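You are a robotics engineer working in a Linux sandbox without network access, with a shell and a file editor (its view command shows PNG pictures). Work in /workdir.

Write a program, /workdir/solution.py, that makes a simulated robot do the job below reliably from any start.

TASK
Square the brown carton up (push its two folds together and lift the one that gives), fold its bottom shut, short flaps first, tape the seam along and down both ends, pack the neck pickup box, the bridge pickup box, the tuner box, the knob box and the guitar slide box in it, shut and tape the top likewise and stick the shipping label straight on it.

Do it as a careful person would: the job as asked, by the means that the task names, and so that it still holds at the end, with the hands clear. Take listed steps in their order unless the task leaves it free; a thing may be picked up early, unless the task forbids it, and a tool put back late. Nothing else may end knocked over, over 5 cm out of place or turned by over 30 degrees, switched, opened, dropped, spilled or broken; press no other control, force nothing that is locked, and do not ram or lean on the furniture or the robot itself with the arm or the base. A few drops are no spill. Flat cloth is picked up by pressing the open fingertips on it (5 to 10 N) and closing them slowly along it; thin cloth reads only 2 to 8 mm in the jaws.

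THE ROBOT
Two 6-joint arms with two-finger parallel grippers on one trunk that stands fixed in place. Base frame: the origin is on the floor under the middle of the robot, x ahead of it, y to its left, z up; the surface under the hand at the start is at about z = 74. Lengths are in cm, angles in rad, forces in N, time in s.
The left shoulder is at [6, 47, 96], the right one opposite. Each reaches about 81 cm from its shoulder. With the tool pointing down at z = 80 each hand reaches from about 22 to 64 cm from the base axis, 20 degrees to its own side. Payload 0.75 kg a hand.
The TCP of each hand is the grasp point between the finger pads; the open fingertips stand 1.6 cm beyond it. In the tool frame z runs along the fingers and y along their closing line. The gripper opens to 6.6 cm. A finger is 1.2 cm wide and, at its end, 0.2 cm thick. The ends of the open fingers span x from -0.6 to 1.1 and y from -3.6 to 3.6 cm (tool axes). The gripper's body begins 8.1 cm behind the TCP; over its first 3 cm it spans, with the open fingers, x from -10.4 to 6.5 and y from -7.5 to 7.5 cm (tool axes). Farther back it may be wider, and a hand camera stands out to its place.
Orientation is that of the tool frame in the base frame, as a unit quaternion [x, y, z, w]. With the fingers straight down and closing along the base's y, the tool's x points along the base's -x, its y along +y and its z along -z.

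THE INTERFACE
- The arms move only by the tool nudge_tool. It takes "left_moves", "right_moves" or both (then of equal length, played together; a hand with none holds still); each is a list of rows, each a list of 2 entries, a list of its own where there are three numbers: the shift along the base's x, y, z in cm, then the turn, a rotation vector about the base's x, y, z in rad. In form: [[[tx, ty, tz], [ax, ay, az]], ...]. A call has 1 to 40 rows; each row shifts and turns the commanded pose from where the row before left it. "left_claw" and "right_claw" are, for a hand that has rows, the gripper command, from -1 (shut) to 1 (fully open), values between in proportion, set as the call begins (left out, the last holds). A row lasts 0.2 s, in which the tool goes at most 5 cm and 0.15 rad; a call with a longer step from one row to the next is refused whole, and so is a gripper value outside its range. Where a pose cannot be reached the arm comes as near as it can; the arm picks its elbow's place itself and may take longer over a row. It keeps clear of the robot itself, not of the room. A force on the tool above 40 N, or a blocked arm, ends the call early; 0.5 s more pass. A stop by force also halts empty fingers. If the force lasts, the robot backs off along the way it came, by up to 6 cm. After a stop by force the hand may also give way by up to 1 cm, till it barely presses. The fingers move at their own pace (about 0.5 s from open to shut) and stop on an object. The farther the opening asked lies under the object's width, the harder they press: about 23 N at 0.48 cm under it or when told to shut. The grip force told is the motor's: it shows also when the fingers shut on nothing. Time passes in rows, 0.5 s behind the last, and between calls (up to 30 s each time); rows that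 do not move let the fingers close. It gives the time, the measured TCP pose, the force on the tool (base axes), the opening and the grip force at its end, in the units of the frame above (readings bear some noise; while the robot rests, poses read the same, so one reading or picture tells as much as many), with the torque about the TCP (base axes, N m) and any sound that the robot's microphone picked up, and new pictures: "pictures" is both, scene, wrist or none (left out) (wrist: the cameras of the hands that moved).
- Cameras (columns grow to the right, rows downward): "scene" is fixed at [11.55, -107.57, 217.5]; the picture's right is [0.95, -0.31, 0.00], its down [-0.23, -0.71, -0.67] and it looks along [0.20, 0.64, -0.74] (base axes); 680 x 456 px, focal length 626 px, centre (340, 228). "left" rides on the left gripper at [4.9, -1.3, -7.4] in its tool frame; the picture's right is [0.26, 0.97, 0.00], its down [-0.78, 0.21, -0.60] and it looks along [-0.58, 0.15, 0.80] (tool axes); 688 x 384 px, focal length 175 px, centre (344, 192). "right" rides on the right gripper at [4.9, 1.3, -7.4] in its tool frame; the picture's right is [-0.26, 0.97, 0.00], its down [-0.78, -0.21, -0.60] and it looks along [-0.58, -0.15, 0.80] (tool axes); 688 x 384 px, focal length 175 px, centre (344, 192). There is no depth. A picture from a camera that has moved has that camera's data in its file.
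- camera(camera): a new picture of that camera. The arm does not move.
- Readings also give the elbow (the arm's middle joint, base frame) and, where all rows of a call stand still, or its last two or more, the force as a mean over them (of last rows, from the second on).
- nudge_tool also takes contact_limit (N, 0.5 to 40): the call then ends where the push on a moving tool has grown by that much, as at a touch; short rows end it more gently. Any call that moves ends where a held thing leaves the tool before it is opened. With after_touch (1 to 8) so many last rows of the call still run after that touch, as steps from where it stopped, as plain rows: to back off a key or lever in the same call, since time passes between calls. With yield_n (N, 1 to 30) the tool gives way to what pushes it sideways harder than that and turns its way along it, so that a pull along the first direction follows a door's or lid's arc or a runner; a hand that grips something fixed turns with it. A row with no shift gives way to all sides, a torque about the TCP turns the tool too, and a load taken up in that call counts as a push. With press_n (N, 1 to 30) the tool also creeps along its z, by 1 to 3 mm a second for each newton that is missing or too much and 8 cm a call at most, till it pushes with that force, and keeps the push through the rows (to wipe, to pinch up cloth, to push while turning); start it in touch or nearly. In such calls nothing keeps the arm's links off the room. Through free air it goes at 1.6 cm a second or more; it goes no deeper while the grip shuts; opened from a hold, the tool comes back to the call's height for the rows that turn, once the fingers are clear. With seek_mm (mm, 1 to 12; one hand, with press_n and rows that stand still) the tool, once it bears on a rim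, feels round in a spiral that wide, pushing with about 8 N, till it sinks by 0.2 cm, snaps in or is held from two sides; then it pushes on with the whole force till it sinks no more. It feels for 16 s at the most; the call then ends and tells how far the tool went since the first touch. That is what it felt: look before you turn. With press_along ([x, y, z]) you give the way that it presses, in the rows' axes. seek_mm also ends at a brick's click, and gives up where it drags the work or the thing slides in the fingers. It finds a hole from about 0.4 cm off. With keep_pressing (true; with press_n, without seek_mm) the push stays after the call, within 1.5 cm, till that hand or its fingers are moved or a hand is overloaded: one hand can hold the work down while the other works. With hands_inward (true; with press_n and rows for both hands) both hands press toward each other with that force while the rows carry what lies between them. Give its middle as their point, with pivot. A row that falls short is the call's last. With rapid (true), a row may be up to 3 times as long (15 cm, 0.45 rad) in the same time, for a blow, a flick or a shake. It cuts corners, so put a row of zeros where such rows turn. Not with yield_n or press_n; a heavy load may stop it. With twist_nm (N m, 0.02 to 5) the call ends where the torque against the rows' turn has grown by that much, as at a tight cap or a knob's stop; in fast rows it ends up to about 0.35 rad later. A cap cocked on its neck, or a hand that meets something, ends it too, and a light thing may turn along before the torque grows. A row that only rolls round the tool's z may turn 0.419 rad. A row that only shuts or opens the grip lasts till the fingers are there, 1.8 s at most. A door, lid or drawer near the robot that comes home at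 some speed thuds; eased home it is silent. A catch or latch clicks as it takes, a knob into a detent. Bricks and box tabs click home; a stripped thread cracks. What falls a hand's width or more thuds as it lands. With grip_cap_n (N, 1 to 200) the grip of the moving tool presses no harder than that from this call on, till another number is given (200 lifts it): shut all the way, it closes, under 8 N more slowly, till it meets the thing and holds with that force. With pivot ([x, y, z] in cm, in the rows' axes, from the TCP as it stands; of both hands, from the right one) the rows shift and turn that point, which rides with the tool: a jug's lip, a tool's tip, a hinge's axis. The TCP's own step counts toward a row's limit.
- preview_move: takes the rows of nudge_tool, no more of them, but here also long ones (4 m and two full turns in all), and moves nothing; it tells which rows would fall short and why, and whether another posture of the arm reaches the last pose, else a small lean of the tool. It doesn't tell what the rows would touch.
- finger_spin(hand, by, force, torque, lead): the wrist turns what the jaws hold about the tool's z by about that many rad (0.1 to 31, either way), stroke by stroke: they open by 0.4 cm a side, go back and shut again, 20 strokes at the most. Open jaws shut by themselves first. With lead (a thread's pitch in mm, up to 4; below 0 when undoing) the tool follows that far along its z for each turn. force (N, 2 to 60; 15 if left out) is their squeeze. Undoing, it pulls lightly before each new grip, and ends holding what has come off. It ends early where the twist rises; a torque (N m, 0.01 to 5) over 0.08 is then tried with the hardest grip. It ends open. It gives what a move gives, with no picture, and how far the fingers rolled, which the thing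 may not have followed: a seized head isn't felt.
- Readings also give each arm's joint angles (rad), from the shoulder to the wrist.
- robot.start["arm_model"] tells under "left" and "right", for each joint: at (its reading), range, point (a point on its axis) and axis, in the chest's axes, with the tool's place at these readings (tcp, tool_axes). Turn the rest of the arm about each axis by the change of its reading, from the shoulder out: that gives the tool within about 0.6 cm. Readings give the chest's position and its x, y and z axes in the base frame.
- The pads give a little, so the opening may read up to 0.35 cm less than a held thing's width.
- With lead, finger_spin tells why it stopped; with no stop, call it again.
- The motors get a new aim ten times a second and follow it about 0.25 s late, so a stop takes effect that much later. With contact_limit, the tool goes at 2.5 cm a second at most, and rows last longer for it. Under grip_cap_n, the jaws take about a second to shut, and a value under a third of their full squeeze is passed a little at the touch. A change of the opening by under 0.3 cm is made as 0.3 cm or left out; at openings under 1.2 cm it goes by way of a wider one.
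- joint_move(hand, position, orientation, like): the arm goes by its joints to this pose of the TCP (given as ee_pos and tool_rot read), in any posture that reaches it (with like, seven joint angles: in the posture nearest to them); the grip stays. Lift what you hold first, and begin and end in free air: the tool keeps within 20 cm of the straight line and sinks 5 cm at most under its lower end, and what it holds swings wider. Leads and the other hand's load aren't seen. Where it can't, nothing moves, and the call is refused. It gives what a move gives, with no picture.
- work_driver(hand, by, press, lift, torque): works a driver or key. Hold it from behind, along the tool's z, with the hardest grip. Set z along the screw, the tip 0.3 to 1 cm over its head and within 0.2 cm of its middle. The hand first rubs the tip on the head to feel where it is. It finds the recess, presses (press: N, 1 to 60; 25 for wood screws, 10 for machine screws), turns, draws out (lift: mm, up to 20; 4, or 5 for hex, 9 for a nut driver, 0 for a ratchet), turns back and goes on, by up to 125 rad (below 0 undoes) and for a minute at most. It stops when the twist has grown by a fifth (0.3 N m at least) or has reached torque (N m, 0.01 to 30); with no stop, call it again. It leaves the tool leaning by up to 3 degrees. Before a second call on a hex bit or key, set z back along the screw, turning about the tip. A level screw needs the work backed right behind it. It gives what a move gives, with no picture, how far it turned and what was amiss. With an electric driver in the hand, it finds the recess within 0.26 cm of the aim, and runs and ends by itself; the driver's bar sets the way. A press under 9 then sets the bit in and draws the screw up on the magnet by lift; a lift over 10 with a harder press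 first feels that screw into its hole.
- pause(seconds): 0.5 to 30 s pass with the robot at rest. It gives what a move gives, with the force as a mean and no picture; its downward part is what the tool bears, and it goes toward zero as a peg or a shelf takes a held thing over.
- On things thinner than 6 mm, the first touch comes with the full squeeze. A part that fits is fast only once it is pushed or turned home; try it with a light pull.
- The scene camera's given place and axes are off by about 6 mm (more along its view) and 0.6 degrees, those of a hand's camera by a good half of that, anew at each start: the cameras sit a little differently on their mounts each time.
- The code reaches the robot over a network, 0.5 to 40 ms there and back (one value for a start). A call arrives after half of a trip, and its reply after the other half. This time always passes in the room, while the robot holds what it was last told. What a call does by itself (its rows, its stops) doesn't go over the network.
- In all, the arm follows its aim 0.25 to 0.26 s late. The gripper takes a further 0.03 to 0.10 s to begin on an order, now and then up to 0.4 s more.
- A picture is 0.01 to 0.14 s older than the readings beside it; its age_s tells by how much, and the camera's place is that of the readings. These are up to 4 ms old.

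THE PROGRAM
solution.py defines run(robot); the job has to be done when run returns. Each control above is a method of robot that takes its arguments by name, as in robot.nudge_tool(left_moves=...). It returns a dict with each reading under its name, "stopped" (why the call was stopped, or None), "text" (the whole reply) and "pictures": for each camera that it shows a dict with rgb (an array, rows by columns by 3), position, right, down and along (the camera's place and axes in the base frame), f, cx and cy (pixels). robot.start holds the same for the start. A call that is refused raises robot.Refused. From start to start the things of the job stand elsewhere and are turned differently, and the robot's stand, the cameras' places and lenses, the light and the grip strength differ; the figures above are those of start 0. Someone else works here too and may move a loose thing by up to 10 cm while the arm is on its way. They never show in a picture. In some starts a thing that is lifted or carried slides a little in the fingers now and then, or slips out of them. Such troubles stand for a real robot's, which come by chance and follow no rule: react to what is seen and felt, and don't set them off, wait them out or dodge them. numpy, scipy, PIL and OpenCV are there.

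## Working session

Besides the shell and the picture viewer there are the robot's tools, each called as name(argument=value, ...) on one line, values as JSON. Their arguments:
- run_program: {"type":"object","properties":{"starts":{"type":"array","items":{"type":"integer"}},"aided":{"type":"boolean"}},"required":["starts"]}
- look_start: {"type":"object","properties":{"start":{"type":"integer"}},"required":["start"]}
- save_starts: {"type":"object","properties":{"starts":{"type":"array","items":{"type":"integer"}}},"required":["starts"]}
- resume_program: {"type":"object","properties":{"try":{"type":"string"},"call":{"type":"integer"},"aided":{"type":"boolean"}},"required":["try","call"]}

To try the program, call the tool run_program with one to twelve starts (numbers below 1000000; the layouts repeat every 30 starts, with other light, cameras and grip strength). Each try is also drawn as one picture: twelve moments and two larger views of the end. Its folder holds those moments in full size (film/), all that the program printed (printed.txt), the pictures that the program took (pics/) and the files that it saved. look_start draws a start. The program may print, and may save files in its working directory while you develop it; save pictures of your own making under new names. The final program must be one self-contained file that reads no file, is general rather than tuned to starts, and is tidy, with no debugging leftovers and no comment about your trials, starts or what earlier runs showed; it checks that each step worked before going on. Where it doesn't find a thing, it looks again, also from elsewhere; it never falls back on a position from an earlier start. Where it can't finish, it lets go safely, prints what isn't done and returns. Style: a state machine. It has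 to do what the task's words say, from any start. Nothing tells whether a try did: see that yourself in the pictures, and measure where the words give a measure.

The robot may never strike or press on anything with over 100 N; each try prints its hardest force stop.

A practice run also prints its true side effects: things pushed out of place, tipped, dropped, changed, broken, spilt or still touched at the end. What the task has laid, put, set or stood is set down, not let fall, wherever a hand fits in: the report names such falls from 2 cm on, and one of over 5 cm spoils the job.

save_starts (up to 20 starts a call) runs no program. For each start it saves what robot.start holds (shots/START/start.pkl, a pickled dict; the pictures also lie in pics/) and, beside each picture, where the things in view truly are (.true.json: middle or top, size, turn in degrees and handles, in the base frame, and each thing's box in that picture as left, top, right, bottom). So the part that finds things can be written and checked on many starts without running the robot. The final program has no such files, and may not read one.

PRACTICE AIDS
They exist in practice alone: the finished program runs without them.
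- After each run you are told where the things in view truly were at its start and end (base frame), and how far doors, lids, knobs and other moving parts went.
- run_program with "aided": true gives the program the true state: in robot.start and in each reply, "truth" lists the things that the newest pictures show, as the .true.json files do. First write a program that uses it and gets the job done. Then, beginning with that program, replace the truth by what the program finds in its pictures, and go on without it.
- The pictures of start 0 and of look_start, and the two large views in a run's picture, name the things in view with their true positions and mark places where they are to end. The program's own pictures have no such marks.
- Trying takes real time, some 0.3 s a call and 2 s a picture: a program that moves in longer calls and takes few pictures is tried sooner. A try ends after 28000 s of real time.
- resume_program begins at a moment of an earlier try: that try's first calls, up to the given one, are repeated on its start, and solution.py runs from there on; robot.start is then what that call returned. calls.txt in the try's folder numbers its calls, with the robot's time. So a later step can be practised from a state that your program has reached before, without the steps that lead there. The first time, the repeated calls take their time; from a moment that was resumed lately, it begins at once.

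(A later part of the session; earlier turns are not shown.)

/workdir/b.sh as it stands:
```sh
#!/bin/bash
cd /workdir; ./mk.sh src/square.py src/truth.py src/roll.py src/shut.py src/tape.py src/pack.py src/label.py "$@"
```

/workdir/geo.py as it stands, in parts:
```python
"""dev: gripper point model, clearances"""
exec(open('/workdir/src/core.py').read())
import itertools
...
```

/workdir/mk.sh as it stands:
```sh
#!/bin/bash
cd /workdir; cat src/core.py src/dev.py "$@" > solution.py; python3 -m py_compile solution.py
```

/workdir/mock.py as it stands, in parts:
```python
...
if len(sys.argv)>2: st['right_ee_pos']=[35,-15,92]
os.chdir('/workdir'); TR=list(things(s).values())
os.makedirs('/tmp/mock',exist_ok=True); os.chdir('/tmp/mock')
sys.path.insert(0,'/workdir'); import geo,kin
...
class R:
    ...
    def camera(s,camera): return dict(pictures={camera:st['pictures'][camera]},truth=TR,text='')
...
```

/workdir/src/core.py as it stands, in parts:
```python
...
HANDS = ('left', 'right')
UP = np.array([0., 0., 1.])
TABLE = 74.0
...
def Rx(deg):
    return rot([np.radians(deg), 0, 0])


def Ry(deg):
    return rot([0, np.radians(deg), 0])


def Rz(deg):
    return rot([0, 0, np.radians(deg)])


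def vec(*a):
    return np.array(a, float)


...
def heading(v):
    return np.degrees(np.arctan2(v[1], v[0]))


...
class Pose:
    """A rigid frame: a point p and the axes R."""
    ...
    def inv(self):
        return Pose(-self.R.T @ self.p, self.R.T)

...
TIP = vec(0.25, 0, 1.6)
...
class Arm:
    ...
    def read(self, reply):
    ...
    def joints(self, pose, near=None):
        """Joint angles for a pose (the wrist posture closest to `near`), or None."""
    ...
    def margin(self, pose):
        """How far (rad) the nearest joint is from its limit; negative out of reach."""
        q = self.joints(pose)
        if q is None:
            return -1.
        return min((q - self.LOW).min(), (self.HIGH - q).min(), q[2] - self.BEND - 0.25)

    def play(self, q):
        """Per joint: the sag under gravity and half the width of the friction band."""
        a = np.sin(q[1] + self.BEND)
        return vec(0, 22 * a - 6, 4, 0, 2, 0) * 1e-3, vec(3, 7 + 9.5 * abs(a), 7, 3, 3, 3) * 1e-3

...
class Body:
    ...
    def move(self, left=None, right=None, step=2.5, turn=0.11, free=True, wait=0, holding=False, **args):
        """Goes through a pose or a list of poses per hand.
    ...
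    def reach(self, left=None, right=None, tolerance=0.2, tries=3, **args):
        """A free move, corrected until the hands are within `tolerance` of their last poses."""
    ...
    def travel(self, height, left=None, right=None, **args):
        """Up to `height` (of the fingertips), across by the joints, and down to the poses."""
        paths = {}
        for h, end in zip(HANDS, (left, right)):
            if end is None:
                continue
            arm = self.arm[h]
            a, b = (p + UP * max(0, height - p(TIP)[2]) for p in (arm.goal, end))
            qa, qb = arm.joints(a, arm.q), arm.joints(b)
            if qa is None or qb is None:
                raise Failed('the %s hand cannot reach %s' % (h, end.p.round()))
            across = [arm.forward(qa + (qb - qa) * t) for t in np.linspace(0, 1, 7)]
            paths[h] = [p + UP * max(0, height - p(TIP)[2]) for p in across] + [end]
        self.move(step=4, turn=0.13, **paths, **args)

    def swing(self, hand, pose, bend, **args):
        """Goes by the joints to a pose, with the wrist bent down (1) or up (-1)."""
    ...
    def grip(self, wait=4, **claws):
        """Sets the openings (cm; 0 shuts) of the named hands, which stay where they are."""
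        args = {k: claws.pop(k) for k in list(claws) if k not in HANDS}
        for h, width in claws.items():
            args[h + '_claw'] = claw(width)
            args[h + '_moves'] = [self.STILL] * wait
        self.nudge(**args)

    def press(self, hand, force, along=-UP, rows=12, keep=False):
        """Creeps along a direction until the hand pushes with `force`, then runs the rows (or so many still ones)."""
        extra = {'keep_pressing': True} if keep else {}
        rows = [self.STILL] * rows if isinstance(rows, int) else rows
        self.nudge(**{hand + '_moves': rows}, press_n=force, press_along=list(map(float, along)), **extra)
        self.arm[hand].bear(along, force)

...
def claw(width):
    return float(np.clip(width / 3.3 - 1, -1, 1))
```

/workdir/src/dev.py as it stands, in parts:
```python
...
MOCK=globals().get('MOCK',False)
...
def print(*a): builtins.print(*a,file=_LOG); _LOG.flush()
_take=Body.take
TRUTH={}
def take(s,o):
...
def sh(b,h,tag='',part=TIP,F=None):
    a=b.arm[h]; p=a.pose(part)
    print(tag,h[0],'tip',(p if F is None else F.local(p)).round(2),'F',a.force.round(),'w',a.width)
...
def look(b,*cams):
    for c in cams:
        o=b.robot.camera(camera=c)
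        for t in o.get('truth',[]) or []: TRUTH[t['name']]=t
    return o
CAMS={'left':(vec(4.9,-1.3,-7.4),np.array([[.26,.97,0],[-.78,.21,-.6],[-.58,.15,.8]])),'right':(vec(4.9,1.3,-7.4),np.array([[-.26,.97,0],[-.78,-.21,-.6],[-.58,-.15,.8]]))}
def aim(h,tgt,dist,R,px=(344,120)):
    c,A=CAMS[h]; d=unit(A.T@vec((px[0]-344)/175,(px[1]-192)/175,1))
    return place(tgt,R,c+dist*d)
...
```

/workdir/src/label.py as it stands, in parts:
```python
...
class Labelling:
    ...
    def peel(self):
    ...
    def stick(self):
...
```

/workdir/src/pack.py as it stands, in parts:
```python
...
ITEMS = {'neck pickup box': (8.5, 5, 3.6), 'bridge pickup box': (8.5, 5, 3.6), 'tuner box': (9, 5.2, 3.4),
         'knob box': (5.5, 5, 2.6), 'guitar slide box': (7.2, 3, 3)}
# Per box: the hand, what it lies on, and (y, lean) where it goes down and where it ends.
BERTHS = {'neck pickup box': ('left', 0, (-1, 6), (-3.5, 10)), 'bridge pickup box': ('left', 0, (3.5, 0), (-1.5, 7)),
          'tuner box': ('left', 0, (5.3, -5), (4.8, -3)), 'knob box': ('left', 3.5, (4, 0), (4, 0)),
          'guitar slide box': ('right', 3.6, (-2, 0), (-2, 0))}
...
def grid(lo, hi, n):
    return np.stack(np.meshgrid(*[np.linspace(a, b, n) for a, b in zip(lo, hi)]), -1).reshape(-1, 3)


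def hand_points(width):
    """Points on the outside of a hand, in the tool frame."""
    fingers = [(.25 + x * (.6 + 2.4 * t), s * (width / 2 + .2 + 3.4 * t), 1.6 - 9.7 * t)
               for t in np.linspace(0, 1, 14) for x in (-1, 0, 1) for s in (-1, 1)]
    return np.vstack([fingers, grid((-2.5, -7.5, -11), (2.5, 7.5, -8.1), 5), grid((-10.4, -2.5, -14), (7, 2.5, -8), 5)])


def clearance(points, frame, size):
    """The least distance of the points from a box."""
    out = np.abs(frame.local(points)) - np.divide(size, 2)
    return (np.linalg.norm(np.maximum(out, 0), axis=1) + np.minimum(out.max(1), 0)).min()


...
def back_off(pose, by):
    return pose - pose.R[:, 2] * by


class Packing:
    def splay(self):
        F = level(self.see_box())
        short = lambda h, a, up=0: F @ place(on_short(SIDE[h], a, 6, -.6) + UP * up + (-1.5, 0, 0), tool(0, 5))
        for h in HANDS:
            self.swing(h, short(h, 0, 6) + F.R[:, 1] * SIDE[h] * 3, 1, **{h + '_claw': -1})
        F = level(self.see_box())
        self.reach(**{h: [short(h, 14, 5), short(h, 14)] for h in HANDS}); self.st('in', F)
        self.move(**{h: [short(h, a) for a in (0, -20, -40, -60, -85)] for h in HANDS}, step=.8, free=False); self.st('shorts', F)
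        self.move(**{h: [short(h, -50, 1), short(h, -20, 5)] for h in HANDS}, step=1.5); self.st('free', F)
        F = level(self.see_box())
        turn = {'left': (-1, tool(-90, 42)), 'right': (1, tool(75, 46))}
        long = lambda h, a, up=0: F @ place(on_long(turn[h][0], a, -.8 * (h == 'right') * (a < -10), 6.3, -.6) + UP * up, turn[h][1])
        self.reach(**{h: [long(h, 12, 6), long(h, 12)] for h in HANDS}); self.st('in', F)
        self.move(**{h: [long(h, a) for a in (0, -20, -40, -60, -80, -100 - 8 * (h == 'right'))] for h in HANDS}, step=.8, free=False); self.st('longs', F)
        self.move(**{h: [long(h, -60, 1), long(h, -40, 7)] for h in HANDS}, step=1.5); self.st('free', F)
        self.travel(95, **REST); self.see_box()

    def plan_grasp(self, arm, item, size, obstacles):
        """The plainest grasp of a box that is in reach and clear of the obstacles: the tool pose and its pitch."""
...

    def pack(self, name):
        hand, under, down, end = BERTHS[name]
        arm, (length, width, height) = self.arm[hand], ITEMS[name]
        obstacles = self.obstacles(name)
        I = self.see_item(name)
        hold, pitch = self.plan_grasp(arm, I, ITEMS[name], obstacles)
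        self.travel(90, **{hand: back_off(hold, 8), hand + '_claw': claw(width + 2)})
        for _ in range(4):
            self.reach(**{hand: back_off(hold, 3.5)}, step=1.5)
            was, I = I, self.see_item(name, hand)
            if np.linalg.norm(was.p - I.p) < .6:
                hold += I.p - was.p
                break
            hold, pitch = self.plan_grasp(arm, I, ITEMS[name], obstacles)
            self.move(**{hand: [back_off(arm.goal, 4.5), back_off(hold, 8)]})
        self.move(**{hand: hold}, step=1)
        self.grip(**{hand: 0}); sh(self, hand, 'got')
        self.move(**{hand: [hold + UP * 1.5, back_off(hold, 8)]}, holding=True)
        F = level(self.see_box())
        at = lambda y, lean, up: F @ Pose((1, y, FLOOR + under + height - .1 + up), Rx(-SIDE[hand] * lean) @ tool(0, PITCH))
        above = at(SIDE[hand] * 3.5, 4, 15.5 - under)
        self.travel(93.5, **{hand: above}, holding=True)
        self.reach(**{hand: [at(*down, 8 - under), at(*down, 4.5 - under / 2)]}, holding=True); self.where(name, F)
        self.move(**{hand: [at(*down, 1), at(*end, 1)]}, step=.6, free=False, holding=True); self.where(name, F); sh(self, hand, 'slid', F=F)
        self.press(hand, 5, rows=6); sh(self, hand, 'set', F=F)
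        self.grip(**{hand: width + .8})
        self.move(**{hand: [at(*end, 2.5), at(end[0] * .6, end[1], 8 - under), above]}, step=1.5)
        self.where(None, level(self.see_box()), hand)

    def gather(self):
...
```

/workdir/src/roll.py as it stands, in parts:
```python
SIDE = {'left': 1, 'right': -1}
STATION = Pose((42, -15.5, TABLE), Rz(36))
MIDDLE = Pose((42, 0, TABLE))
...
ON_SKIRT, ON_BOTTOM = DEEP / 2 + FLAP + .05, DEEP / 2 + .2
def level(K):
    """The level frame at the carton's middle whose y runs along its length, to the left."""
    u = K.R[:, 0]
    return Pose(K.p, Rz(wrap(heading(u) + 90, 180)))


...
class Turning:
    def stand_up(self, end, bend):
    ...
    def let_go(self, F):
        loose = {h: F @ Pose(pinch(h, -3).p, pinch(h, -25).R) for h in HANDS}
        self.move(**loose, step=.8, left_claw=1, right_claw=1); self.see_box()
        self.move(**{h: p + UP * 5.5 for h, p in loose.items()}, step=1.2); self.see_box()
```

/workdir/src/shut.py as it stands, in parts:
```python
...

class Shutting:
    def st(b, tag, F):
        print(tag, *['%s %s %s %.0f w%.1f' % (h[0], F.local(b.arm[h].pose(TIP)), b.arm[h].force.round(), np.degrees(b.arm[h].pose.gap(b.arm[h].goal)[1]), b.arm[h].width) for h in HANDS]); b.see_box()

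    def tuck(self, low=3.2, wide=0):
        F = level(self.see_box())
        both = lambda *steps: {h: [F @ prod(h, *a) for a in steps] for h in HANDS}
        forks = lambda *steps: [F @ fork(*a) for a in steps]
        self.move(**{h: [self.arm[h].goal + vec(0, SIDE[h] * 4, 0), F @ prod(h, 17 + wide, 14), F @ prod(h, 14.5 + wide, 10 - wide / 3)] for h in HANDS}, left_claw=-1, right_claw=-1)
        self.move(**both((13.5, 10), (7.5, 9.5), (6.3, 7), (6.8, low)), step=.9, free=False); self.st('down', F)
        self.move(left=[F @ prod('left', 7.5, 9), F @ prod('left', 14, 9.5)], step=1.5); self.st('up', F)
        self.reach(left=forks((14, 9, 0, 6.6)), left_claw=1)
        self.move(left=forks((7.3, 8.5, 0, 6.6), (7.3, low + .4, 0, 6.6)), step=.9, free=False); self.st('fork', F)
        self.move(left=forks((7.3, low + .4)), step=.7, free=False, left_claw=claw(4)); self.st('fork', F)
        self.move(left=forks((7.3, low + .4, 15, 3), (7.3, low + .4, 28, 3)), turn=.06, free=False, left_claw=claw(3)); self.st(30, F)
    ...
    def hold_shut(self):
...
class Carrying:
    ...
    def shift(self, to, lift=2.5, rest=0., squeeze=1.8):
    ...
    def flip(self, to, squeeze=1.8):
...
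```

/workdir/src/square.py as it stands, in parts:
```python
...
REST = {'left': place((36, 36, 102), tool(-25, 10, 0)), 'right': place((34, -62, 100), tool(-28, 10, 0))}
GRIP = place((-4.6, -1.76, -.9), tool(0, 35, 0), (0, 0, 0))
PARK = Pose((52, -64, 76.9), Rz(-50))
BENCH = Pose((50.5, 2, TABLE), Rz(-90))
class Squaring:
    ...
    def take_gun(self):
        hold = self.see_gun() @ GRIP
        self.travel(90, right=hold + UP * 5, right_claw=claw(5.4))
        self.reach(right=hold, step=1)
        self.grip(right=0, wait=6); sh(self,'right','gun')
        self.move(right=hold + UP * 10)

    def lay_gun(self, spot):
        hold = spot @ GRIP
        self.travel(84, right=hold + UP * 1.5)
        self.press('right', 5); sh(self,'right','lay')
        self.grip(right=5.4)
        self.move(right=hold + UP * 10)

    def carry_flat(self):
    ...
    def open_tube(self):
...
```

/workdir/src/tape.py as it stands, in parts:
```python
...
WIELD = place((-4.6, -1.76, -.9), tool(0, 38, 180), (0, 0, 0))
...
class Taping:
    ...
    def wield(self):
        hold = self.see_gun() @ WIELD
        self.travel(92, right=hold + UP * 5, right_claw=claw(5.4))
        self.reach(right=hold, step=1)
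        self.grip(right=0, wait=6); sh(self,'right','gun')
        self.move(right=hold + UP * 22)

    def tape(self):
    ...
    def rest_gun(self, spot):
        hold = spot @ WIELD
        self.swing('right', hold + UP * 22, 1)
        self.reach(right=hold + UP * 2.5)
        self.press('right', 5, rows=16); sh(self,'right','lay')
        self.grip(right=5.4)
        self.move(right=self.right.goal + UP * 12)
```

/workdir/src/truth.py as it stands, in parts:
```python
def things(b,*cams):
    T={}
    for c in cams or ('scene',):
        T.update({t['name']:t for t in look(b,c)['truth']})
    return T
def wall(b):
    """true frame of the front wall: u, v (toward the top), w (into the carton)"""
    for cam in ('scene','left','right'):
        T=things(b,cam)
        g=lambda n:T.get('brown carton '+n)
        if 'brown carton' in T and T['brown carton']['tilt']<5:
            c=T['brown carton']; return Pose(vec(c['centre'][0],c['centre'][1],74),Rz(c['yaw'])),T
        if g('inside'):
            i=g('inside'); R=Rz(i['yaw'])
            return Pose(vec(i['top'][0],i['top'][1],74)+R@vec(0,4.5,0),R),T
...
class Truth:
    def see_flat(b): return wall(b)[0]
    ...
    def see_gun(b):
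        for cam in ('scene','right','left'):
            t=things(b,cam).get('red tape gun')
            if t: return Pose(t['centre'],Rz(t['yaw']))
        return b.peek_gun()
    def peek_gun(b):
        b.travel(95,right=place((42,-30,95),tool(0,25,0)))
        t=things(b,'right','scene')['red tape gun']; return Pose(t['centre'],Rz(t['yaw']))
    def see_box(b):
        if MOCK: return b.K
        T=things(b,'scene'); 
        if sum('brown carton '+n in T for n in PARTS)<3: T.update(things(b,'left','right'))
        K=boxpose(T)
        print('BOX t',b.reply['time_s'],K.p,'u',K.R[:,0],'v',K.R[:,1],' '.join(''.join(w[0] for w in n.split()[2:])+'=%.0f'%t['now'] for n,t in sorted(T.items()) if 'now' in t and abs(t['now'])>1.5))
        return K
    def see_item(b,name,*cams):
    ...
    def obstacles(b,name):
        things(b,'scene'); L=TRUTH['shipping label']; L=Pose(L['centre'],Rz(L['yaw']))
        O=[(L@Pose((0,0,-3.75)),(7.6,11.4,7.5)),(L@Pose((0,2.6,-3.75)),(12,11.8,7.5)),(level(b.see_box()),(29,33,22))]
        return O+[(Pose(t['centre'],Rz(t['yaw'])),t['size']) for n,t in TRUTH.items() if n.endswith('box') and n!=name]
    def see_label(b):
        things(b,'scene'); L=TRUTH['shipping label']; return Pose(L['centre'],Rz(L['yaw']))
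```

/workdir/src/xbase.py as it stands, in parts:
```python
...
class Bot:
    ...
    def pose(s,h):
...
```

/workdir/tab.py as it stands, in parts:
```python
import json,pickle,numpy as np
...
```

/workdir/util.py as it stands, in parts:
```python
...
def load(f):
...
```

```bash
cd /workdir && cp src/pack.py src/pack_old.py && python3 - <<'E'
s=open('src/pack.py').read()
a=s.index("    def pack(self, name):"); b=s.index("        F = level(self.see_box())\n        at = lambda y, lean, up")
s=s[:a]+'''    def pick(self, name):
        """Takes a box off the table; gives the pose that it had, the grasp and its pitch."""
        hand, size = BERTHS[name][0], ITEMS[name]
        arm, obstacles = self.arm[hand], self.obstacles(name)
        I = self.see_item(name)
        hold, pitch = self.plan_grasp(arm, I, size, obstacles)
        self.travel(90, **{hand: back_off(hold, 8), hand + '_claw': claw(size[1] + 2)}); self.see_item(name, hand)
        for _ in range(4):
            self.reach(**{hand: back_off(hold, 3.5)}, step=1.5)
            was, I = I, self.see_item(name, hand)
            if np.linalg.norm(was.p - I.p) < .6:
                hold += I.p - was.p
                break
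            print('MOVED', name, was.p, I.p)
            hold, pitch = self.plan_grasp(arm, I, size, obstacles)
            self.move(**{hand: [back_off(arm.goal, 4.5), back_off(hold, 8)]})
        self.move(**{hand: hold}, step=1)
        self.grip(**{hand: 0}); sh(self, hand, 'got')
        self.move(**{hand: [hold + UP * 1.5, back_off(hold, 8)]}, holding=True)
        return I, hold, pitch

    def relocate(self, name, I, hold, obstacles, inner):
        """Sets the held box down on the nearest free spot that is in easy reach and `inner` or more to the side."""
        hand, size = BERTHS[name][0], ITEMS[name]
        arm, grasp = self.arm[hand], I.inv() @ hold
        outline, points = grid(np.divide(size, -2), np.divide(size, 2), 4), hand_points(min(6.6, size[1] + 2))
        best = None
        for x, y, turn in grid((36, inner, -60), (60, 56, 60), 13):
            p = vec(x, y * SIDE[hand], I.p[2])
            out = heading(p - arm.shoulder)
            spot = Pose(p, Rz(out + turn + 180 * (abs(heading(grasp.R[:, 0])) < 90)))
            cost = np.linalg.norm(p - I.p) / 10 + (turn / 40) ** 2 + max(0, np.linalg.norm((p - arm.shoulder)[:2]) - 53)
            if best and cost > best[0] or np.abs(spot(outline)[:, 1]).min() < inner or arm.margin(spot @ grasp + UP * 4) < .08:
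                continue
            swept = np.vstack([back_off(spot @ grasp, by)(points) for by in (0, 4)])
            cost += sum(10 * max(0, 3 - clearance(spot(outline), *box)) + 30 * max(0, 1.4 - clearance(swept, *box)) for box in obstacles)
            if not best or cost < best[0]:
                best = cost, spot @ grasp, spot
        end = best[1]; print('relocate', name, best[0], best[2].p, best[2].yaw)
        self.travel(87, **{hand: end + UP * 4}, holding=True)
        self.move(**{hand: end + UP * .8}, holding=True)
        self.press(hand, 5, rows=6)
        self.grip(**{hand: size[1] + 1.6})
        self.move(**{hand: [back_off(end, 4), back_off(end, 6) + UP * 5]})
        if MOCK: TRUTH[name].update(centre=best[2].p, yaw=best[2].yaw)

    def clear_bench(self):
        for name, size in ITEMS.items():
            hand = BERTHS[name][0]
            inner = {'left': 19, 'right': 30.5}[hand]
            if (self.see_item(name)(grid(np.divide(size, -2), np.divide(size, 2), 2))[:, 1] * SIDE[hand]).min() < inner:
                I, hold, _ = self.pick(name)
                self.relocate(name, I, hold, self.obstacles(name), inner + 5)
                self.travel(92, **{hand: REST[hand]})

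    def pack(self, name):
        hand, under, down, end = BERTHS[name]
        arm, (length, width, height) = self.arm[hand], ITEMS[name]
        I, hold, pitch = self.pick(name)
        if pitch > 20:
            self.relocate(name, I, hold, self.obstacles(name), 20)
            self.pick(name)
'''+s[b:]
open('src/pack.py','w').write(s)

s=open('src/truth.py').read()
s=s.replace('''        O=[(L@Pose((0,0,-3.75)),(7.6,11.4,7.5)),(L@Pose((0,2.6,-3.75)),(12,11.8,7.5)),(level(b.see_box()),(29,33,22))]
        return O+[(Pose(t['centre'],Rz(t['yaw'])),t['size']) for n,t in TRUTH.items() if n.endswith('box') and n!=name]''','''        O=[(L@Pose((0,0,-3.75)),(7.6,11.4,7.5)),(L@Pose((0,2.6,-3.75)),(12,11.8,7.5))]
        O+=[(level(b.see_box()),(29,33,22))] if b.erect else [(b.see_flat()@Pose((8,0,0)),(38,26,3))]
        g=TRUTH['red tape gun']; O+=[(Pose(g['centre'],Rz(g['yaw'])),g['size'])]
        return O+[(Pose(t['centre'],Rz(t['yaw'])),t['size']) for n,t in TRUTH.items() if n.endswith('box') and n!=name]''')
s=s.replace('''        T=things(b,'scene'); 
        if sum''','''        T=things(b,*(('scene','left','right') if full else ('scene',)))
        if sum''').replace("def see_box(b):","def see_box(b,full=True):")
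s=s.replace("    for cam in ('scene','left','right'):\n        T=things(b,cam)\n        g=","    for cam in [('scene','left','right')]:\n        T=things(b,*cam)\n        g=")
s=s.replace("""        for cam in ('scene','right','left'):
            t=things(b,cam).get('red tape gun')""","""        for cam in [('scene','right')]:
            t=things(b,*cam).get('red tape gun')""")
s=s.replace("""            if t: return Pose(t['centre'],Rz(t['yaw']))
    def where""","""            if t: return Pose(t['centre'],Rz(t['yaw']))
        t=TRUTH[name]; return Pose(t['centre'],Rz(t['yaw']))
    def where""")
s=s.replace("things(b,'scene'); L=TRUTH['shipping label']; return","things(b,'scene','left'); L=TRUTH['shipping label']; return")
s=s.replace("b.peek_gun()\n","Pose(TRUTH['red tape gun']['centre'],Rz(TRUTH['red tape gun']['yaw']))\n",1)
open('src/truth.py','w').write(s)

s=open('src/dev.py').read()
s=s.replace('''        o=b.robot.camera(camera=c)
''','''        o=b.robot.camera(camera=c)
        if not MOCK:
            import traceback
            DATA.append(dict(cam=c,time=b.reply['time_s'],where=[f'{f.name}:{f.lineno}' for f in traceback.extract_stack() if 'solution' in f.filename][1:-1],truth=o.get('truth'),pic={k:v for k,v in o['pictures'][c].items() if k!='rgb'},hands={h:(a.pose.p,a.pose.R,a.width) for h,a in b.arm.items()}))
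            pickle.dump(DATA,open('data.pkl','wb'))
''').replace("TRUTH={}","TRUTH={}; DATA=[]")
open('src/dev.py','w').write(s)

s=open('src/shut.py').read()
s=s.replace("for h in HANDS]); b.see_box()","for h in HANDS]); tag in SHOWN and b.see_box(False)").replace("class Shutting:","SHOWN=('down','anchor','pressed','held','free','lifted','turned','shorts','longs','15')\nclass Shutting:")
open('src/shut.py','w').write(s)
s=open('src/square.py').read()
s=s.replace("""        self.travel(90, right=hold + UP * 5, right_claw=claw(5.4))
""","""        self.travel(90, right=hold + UP * 5, right_claw=claw(5.4))
        hold = self.see_gun() @ GRIP
        self.move(right=hold + UP * 5)
""")
open('src/square.py','w').write(s)
s=open('src/tape.py').read()
s=s.replace("""        self.travel(92, right=hold + UP * 5, right_claw=claw(5.4))
""","""        self.travel(92, right=hold + UP * 5, right_claw=claw(5.4))
        hold = self.see_gun() @ WIELD
        self.move(right=hold + UP * 5)
""").replace("; self.see_box()","; self.see_box(False)")
open('src/tape.py','w').write(s)
s=open('src/roll.py').read()
s=s.replace("; self.see_box()","; self.see_box(False)")
open('src/roll.py','w').write(s)
E
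cat > src/t1.py <<'E'
FINAL=Pose((42,10,TABLE),Rz(20))
class Job(Truth,Squaring,Turning,Shutting,Carrying,Taping,Packing,Labelling,Body):
    def seal(b):
        b.hold_shut(); b.swing('right',REST['right'],1); b.wield(); b.tape()
        b.move(left=[b.left.goal+UP*4,b.left.goal+vec(-4,14,6)]); b.rest_gun(PARK); b.see_box()
def put(n,P,**k):
    if MOCK: TRUTH[n].update(centre=P.p,yaw=P.yaw,**k)
def run(robot):
    self=b=Job(robot); b.erect=False; S=lambda s:print('=====',s,b.reply['time_s'])
    try:
        b.travel(95,**REST); b.see_flat()
        home=b.see_gun(); b.take_gun(); b.lay_gun(PARK); put('red tape gun',PARK); b.travel(92,right=REST['right'])
        S('clear'); b.clear_bench()
        S('carry'); b.carry_flat()
        if MOCK: b.see_flat=lambda:BENCH; b.see_tube=lambda:(BENCH,90)
        S('open'); b.open_tube(); b.erect=True; b.K=Pose((50.5,2,82.3),Ry(90)@Rz(-90)@Rx(90)) if 0 else Pose((50.5,2,82.3),Rz(-90))
        T=MIDDLE+UP*ON_SKIRT
        S('stand'); b.stand_up(T,-25); b.let_go(T)
        S('tuck'); b.tuck(); S('shift'); b.shift(STATION); S('seal'); b.seal()
        S('flip'); b.flip(MIDDLE+(-1,0,0)); b.K=MIDDLE@Pose((0,0,ON_BOTTOM),Rz(-90)); S('splay'); b.splay()
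        for n in ITEMS:
            S(n); b.pack(n); put(n,Pose((42,0,77)))
            if n=='knob box': b.travel(93,left=REST['left'])
        b.travel(93,right=REST['right'])
        S('gather'); b.gather(); S('tuck'); b.tuck(3.5,4); S('shift'); b.shift(STATION,1.2,.8); S('seal'); b.seal()
        S('shift'); b.shift(FINAL,1.2,.8); b.swing('right',REST['right'],1); S('label'); b.peel(); b.stick()
        S('home'); b.take_gun(); b.lay_gun(home); b.travel(95,right=REST['right']); b.see_box()
    except (Failed,AssertionError) as e: print('FAILED',repr(e)); look(b,'scene','left','right')
E
./b.sh src/t1.py; for s in 7 16; do python3 mock.py $s; done
```

```text
Traceback (most recent call last):
  File "/workdir/mock.py", line 52, in <module>
    r=R();G['run'](r);os.system('grep FAILED log.txt');print('mock ok',r.n,'calls',round(r.o['time_s']),'s')
          ~~~~~~~~^^^
  File "/workdir/solution.py", line 967, in run
    home=b.see_gun(); b.take_gun(); b.lay_gun(PARK); put('red tape gun',PARK); b.travel(92,right=REST['right'])
  File "/workdir/solution.py", line 492, in see_gun
    return Pose(TRUTH['red tape gun']['centre'],Rz(TRUTH['red tape gun']['yaw']))
                ~~~~~^^^^^^^^^^^^^^^^
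KeyError: 'red tape gun'
Traceback (most recent call last):
  File "/workdir/mock.py", line 52, in <module>
    r=R();G['run'](r);os.system('grep FAILED log.txt');print('mock ok',r.n,'calls',round(r.o['time_s']),'s')
          ~~~~~~~~^^^
  File "/workdir/solution.py", line 967, in run
    home=b.see_gun(); b.take_gun(); b.lay_gun(PARK); put('red tape gun',PARK); b.travel(92,right=REST['right'])
  File "/workdir/solution.py", line 492, in see_gun
    return Pose(TRUTH['red tape gun']['centre'],Rz(TRUTH['red tape gun']['yaw']))
                ~~~~~^^^^^^^^^^^^^^^^
KeyError: 'red tape gun'
```

```bash
cd /workdir && python3 - <<'E'
s=open('src/truth.py').read()
s=s.replace("        return Pose(TRUTH['red tape gun']['centre'],Rz(TRUTH['red tape gun']['yaw']))\n","        if 'red tape gun' not in TRUTH: return b.peek_gun()\n        return Pose(TRUTH['red tape gun']['centre'],Rz(TRUTH['red tape gun']['yaw']))\n")
open('src/truth.py','w').write(s)
s=open('mock.py').read()
s=s.replace("TR=list(things(s).values())","TR=things(s); TR.setdefault('red tape gun',dict(name='red tape gun',centre=[50,-22,76.9],yaw=0,size=[30.7,12.5,5.8],handles=[[40,-24,76]])); TR=list(TR.values())")
open('mock.py','w').write(s)
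E
./b.sh src/t1.py; for s in 7 16; do python3 mock.py $s; done
```

```text
mock ok 422 calls 920 s
mock ok 439 calls 941 s
```

```bash
cd /workdir && sed -i "s#os.makedirs('/tmp/mock',exist_ok=True); os.chdir('/tmp/mock')#os.makedirs(f'/tmp/mock{s}',exist_ok=True); os.chdir(f'/tmp/mock{s}')#" mock.py && time (seq 0 29 | xargs -P2 -I{} sh -c 'python3 mock.py {} 2>&1 | tail -6 | cut -c1-200 | sed "s/^/{}: /"; grep -h "relocate" /tmp/mock{}/log.txt | sed "s/^/{}: /"')
```

```text
0: mock ok 425 calls 921 s
1: mock ok 425 calls 919 s
2: mock: limit right ['travel:282', 'move:245'] [ 28.81   1.29 103.73] [ 1.13  0.84  0.32 -0.    2.    1.13]
2: mock ok 426 calls 920 s
3: mock ok 425 calls 919 s
4: mock: limit left ['stick:946', 'move:245'] [36.75 13.02 88.79] [-0.6   0.32  2.32  4.    0.8  -1.99]
4: mock: limit left ['stick:947', 'move:245'] [36.58 13.63 87.67] [-0.58  0.35  2.34  3.97  0.85 -1.93]
4: mock: limit left ['stick:951', 'move:245'] [36.6  13.86 87.17] [-0.58  0.37  2.35  3.95  0.88 -1.88]
4: mock: limit left ['stick:952', 'move:245'] [36.36 14.33 87.12] [-0.56  0.37  2.36  3.96  0.9  -1.87]
4: mock: limit left ['stick:953', 'move:245'] [34.32 19.6  87.69] [-0.43  0.27  2.52  4.09  0.96 -1.88]
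4: mock ok 424 calls 926 s
5: mock ok 437 calls 944 s
5: relocate guitar slide box 0.6574655685649196 [ 54.   -37.21  75.5 ] 1.5297483978388213
6: FAILED Failed('the right hand cannot reach [ 34. -62. 102.]')
6: mock ok 0 calls 0 s
7: mock ok 422 calls 920 s
8: mock ok 425 calls 923 s
9: mock: limit right ['travel:282', 'move:245'] [ 28.87   1.38 103.41] [ 1.13  0.82  0.36 -0.    1.97  1.13]
9: mock ok 425 calls 918 s
10: mock ok 442 calls 941 s
10: relocate bridge pickup box 2.766942047535085 [40.  32.  75.8] -23.805943518457717
11: mock ok 425 calls 919 s
12: mock ok 437 calls 941 s
12: relocate guitar slide box 0.42828777240969185 [ 58.   -37.21  75.5 ] -179.3360002992734
14: FAILED Failed('the right hand cannot reach [ 34. -62. 102.]')
14: mock ok 0 calls 0 s
13: mock ok 430 calls 924 s
15: mock ok 428 calls 922 s
16: mock ok 439 calls 941 s
16: relocate bridge pickup box 4.033064729348031 [36.   37.33 75.8 ] -17.860094070679068
17: mock ok 425 calls 918 s
18: mock ok 425 calls 917 s
19: mock: limit left ['pack:889', 'pick:847'] [66.07 22.47 76.3 ] [-0.36  1.15  0.68 -0.11  1.    1.08]
19: mock: limit left ['pack:889', 'pick:848'] [66.07 22.47 76.3 ] [-0.36  1.15  0.68 -0.11  1.    1.08]
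19: mock ok 428 calls 921 s
21: mock ok 425 calls 917 s
20: mock ok 430 calls 926 s
22: mock ok 428 calls 922 s
23: mock ok 439 calls 945 s
23: relocate guitar slide box 0.7540575427497411 [ 40.   -38.92  75.5 ] -166.6264890276747
24: mock ok 425 calls 917 s
25: mock ok 425 calls 918 s
27: mock ok 431 calls 925 s
26: mock ok 425 calls 920 s
28: mock: fast joint right ['take_gun:397', 'travel:282'] [ 42.43 -24.08  80.69] [ 0.63  0.34  2.22 -1.59  0.14  1.8 ]
28: mock: fast joint right ['take_gun:402', 'move:245'] [ 42.91 -23.79  81.6 ] [ 0.63  0.32  2.22 -1.63  0.14  1.84]
28: mock: fast joint right ['lay_gun:406', 'travel:282'] [ 41.89 -24.17  80.12] [ 0.64  0.35  2.23 -1.57  0.16  1.79]
28: mock ok 425 calls 921 s
29: mock ok 425 calls 921 s
real	2m55.404s
user	5m37.527s
sys	0m2.167s
```

```bash
cd /workdir && python3 - <<'E'
import pickle,numpy as np
for i in range(30):
    s=pickle.load(open(f'shots/{i}/start.pkl','rb')); p=s['pictures']['scene']
    print(i,s['chest position'],np.round(s['left_ee_pos']),np.round(s['right_ee_pos']),np.round(s['right_joint angles'],2)[[0,1,3,5]],p['position'].round(),round(p['f']))
E
```

```text
0 [0.01, 0.0, 96.0] [ 35.  32. 106.] [35. -2. 98.] [1.   0.73 0.72 1.71] [  12. -108.  218.] 626
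1 [0.01, 0.01, 96.0] [ 40.  42. 105.] [29. -2. 95.] [1.11 0.56 1.12 1.48] [ 21. -59. 165.] 414
2 [0.0, -0.01, 96.02] [ 38.  36. 107.] [ 29.   1. 104.] [1.13 0.83 0.33 2.  ] [-66. -81. 188.] 626
3 [0.02, 0.0, 96.02] [ 37.  31. 107.] [ 29.  -0. 104.] [1.12 0.7  0.58 1.88] [-20. -96. 216.] 626
4 [0.01, 0.02, 96.0] [35. 46. 98.] [29.  1. 95.] [1.13 0.68 0.92 1.56] [ 26. -54. 168.] 384
5 [-0.01, -0.01, 95.99] [ 31.  43. 103.] [ 29.  -0. 106.] [1.12 0.74 0.43 1.99] [  1. -63. 188.] 626
6 [0.01, 0.01, 96.0] [36. 45. 98.] [28.  5. 95.] [1.17 0.93 0.46 1.77] [ 16. -38. 167.] 400
7 [-0.0, 0.0, 96.02] [ 31.  39. 104.] [29.  2. 95.] [1.13 0.71 0.87 1.58] [ 31. -76. 148.] 430
8 [0.0, 0.01, 95.99] [ 35.  41. 102.] [29.  3. 95.] [1.15 0.78 0.74 1.64] [ -9. -35. 165.] 508
9 [-0.01, 0.0, 96.01] [ 39.  39. 103.] [ 29.   1. 103.] [1.13 0.83 0.34 1.98] [ 18. -76. 145.] 464
10 [-0.0, -0.01, 96.0] [ 34.  36. 104.] [ 41. -58. 103.] [-0.31  0.03  1.64  1.5 ] [-17. -61. 207.] 626
11 [-0.01, -0.0, 96.0] [ 33.  35. 100.] [29.  1. 95.] [1.13 0.7  0.89 1.57] [ 30. -70. 156.] 436
12 [0.02, 0.01, 95.99] [ 34.  35. 105.] [29.  3. 95.] [1.14 0.77 0.75 1.64] [  1. -80. 173.] 626
13 [0.01, -0.02, 96.0] [ 31.  37. 103.] [29.  2. 95.] [1.14 0.71 0.86 1.59] [  -4. -144.  179.] 626
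14 [0.0, 0.01, 96.0] [ 36.  44. 106.] [28.  5. 95.] [1.17 0.94 0.44 1.78] [ 27.  15. 186.] 558
15 [0.01, 0.01, 95.99] [ 39.  38. 107.] [ 29.  -2. 102.] [1.1  0.55 0.91 1.7 ] [  7.  50. 174.] 571
16 [-0.01, 0.01, 95.99] [ 38.  34. 107.] [29.  1. 95.] [1.12 0.66 0.95 1.55] [ 20. -71. 150.] 467
17 [0.0, -0.01, 95.99] [ 29.  39. 106.] [29.  2. 97.] [1.13 0.71 0.8  1.66] [  -3. -109.  202.] 626
18 [-0.01, 0.0, 96.0] [39. 39. 99.] [ 40. -58.  94.] [-0.31  0.1   1.87  1.2 ] [ -9. -94. 189.] 626
19 [-0.0, -0.01, 96.01] [ 35.  39. 106.] [ 29.  -2. 101.] [1.1  0.56 0.91 1.69] [-35. -79. 221.] 626
20 [-0.01, 0.0, 96.0] [ 35.  43. 102.] [29.  1. 95.] [1.13 0.7  0.89 1.57] [ 25. -52. 167.] 428
21 [-0.01, -0.02, 96.01] [ 32.  35. 104.] [35. -3. 98.] [0.99 0.66 0.86 1.64] [ -5. -59. 201.] 626
22 [-0.01, -0.01, 96.0] [ 33.  39. 101.] [ 41. -57.  94.] [-0.27  0.1   1.87  1.2 ] [  8. -53. 170.] 486
23 [0.01, -0.01, 95.98] [ 32.  46. 107.] [ 29.   1. 100.] [1.13 0.71 0.7  1.75] [ 30. -68. 139.] 436
24 [0.01, -0.0, 95.99] [ 37.  36. 102.] [35. -1. 98.] [1.   0.75 0.66 1.74] [ 18. -69. 192.] 623
25 [0.02, -0.01, 95.99] [ 33.  34. 105.] [ 29.  -1. 100.] [1.11 0.59 0.92 1.65] [ 25. -97. 175.] 571
26 [-0.01, -0.0, 96.01] [ 35.  42. 107.] [35.  0. 98.] [1.02 0.89 0.42 1.86] [ -28. -108.  207.] 626
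27 [-0.02, 0.02, 96.02] [ 32.  41. 102.] [29.  0. 95.] [1.12 0.65 0.97 1.54] [ 20. -44. 164.] 460
28 [-0.01, 0.01, 96.0] [ 27.  36. 107.] [29.  1. 95.] [1.12 0.66 0.96 1.54] [ 33. -58. 161.] 391
29 [0.01, -0.01, 95.99] [ 34.  35. 104.] [29.  2. 95.] [1.14 0.73 0.84 1.6 ] [ 32. -64. 155.] 412
```

```bash
cd /workdir && python3 - <<'E'
s=open('src/core.py').read()
s=s.replace('''            a, b = (p + UP * max(0, height - p(TIP)[2]) for p in (arm.goal, end))
            qa, qb = arm.joints(a, arm.q), arm.joints(b)
''','''            qa, qb = arm.joints(arm.raised(arm.goal, height), arm.q), arm.joints(arm.raised(end, height))
''').replace("paths[h] = [p + UP * max(0, height - p(TIP)[2]) for p in across] + [end]","paths[h] = [arm.raised(p, height) for p in across] + [end]")
s=s.replace('''    def play(self, q):''','''    def raised(self, pose, height):
        """The pose with its fingertips lifted to `height`, or as far as the arm reaches."""
        lifts = np.linspace(max(0, height - pose(TIP)[2]), 0, 5)
        return next((pose + UP * z for z in lifts if self.margin(pose + UP * z) > 0), pose)

    def play(self, q):''')
open('src/core.py','w').write(s)
E
./b.sh src/t1.py; python3 mock.py 6
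```

```text
Traceback (most recent call last):
  File "/workdir/mock.py", line 52, in <module>
    r=R();G['run'](r);os.system('grep FAILED log.txt');print('mock ok',r.n,'calls',round(r.o['time_s']),'s')
          ~~~~~~~~^^^
  File "/workdir/solution.py", line 971, in run
    b.travel(95,**REST); b.see_flat()
                         ~~~~~~~~~~^^
  File "/workdir/solution.py", line 486, in see_flat
    def see_flat(b): return wall(b)[0]
                            ~~~~~~~^^^
TypeError: 'NoneType' object is not subscriptable
```

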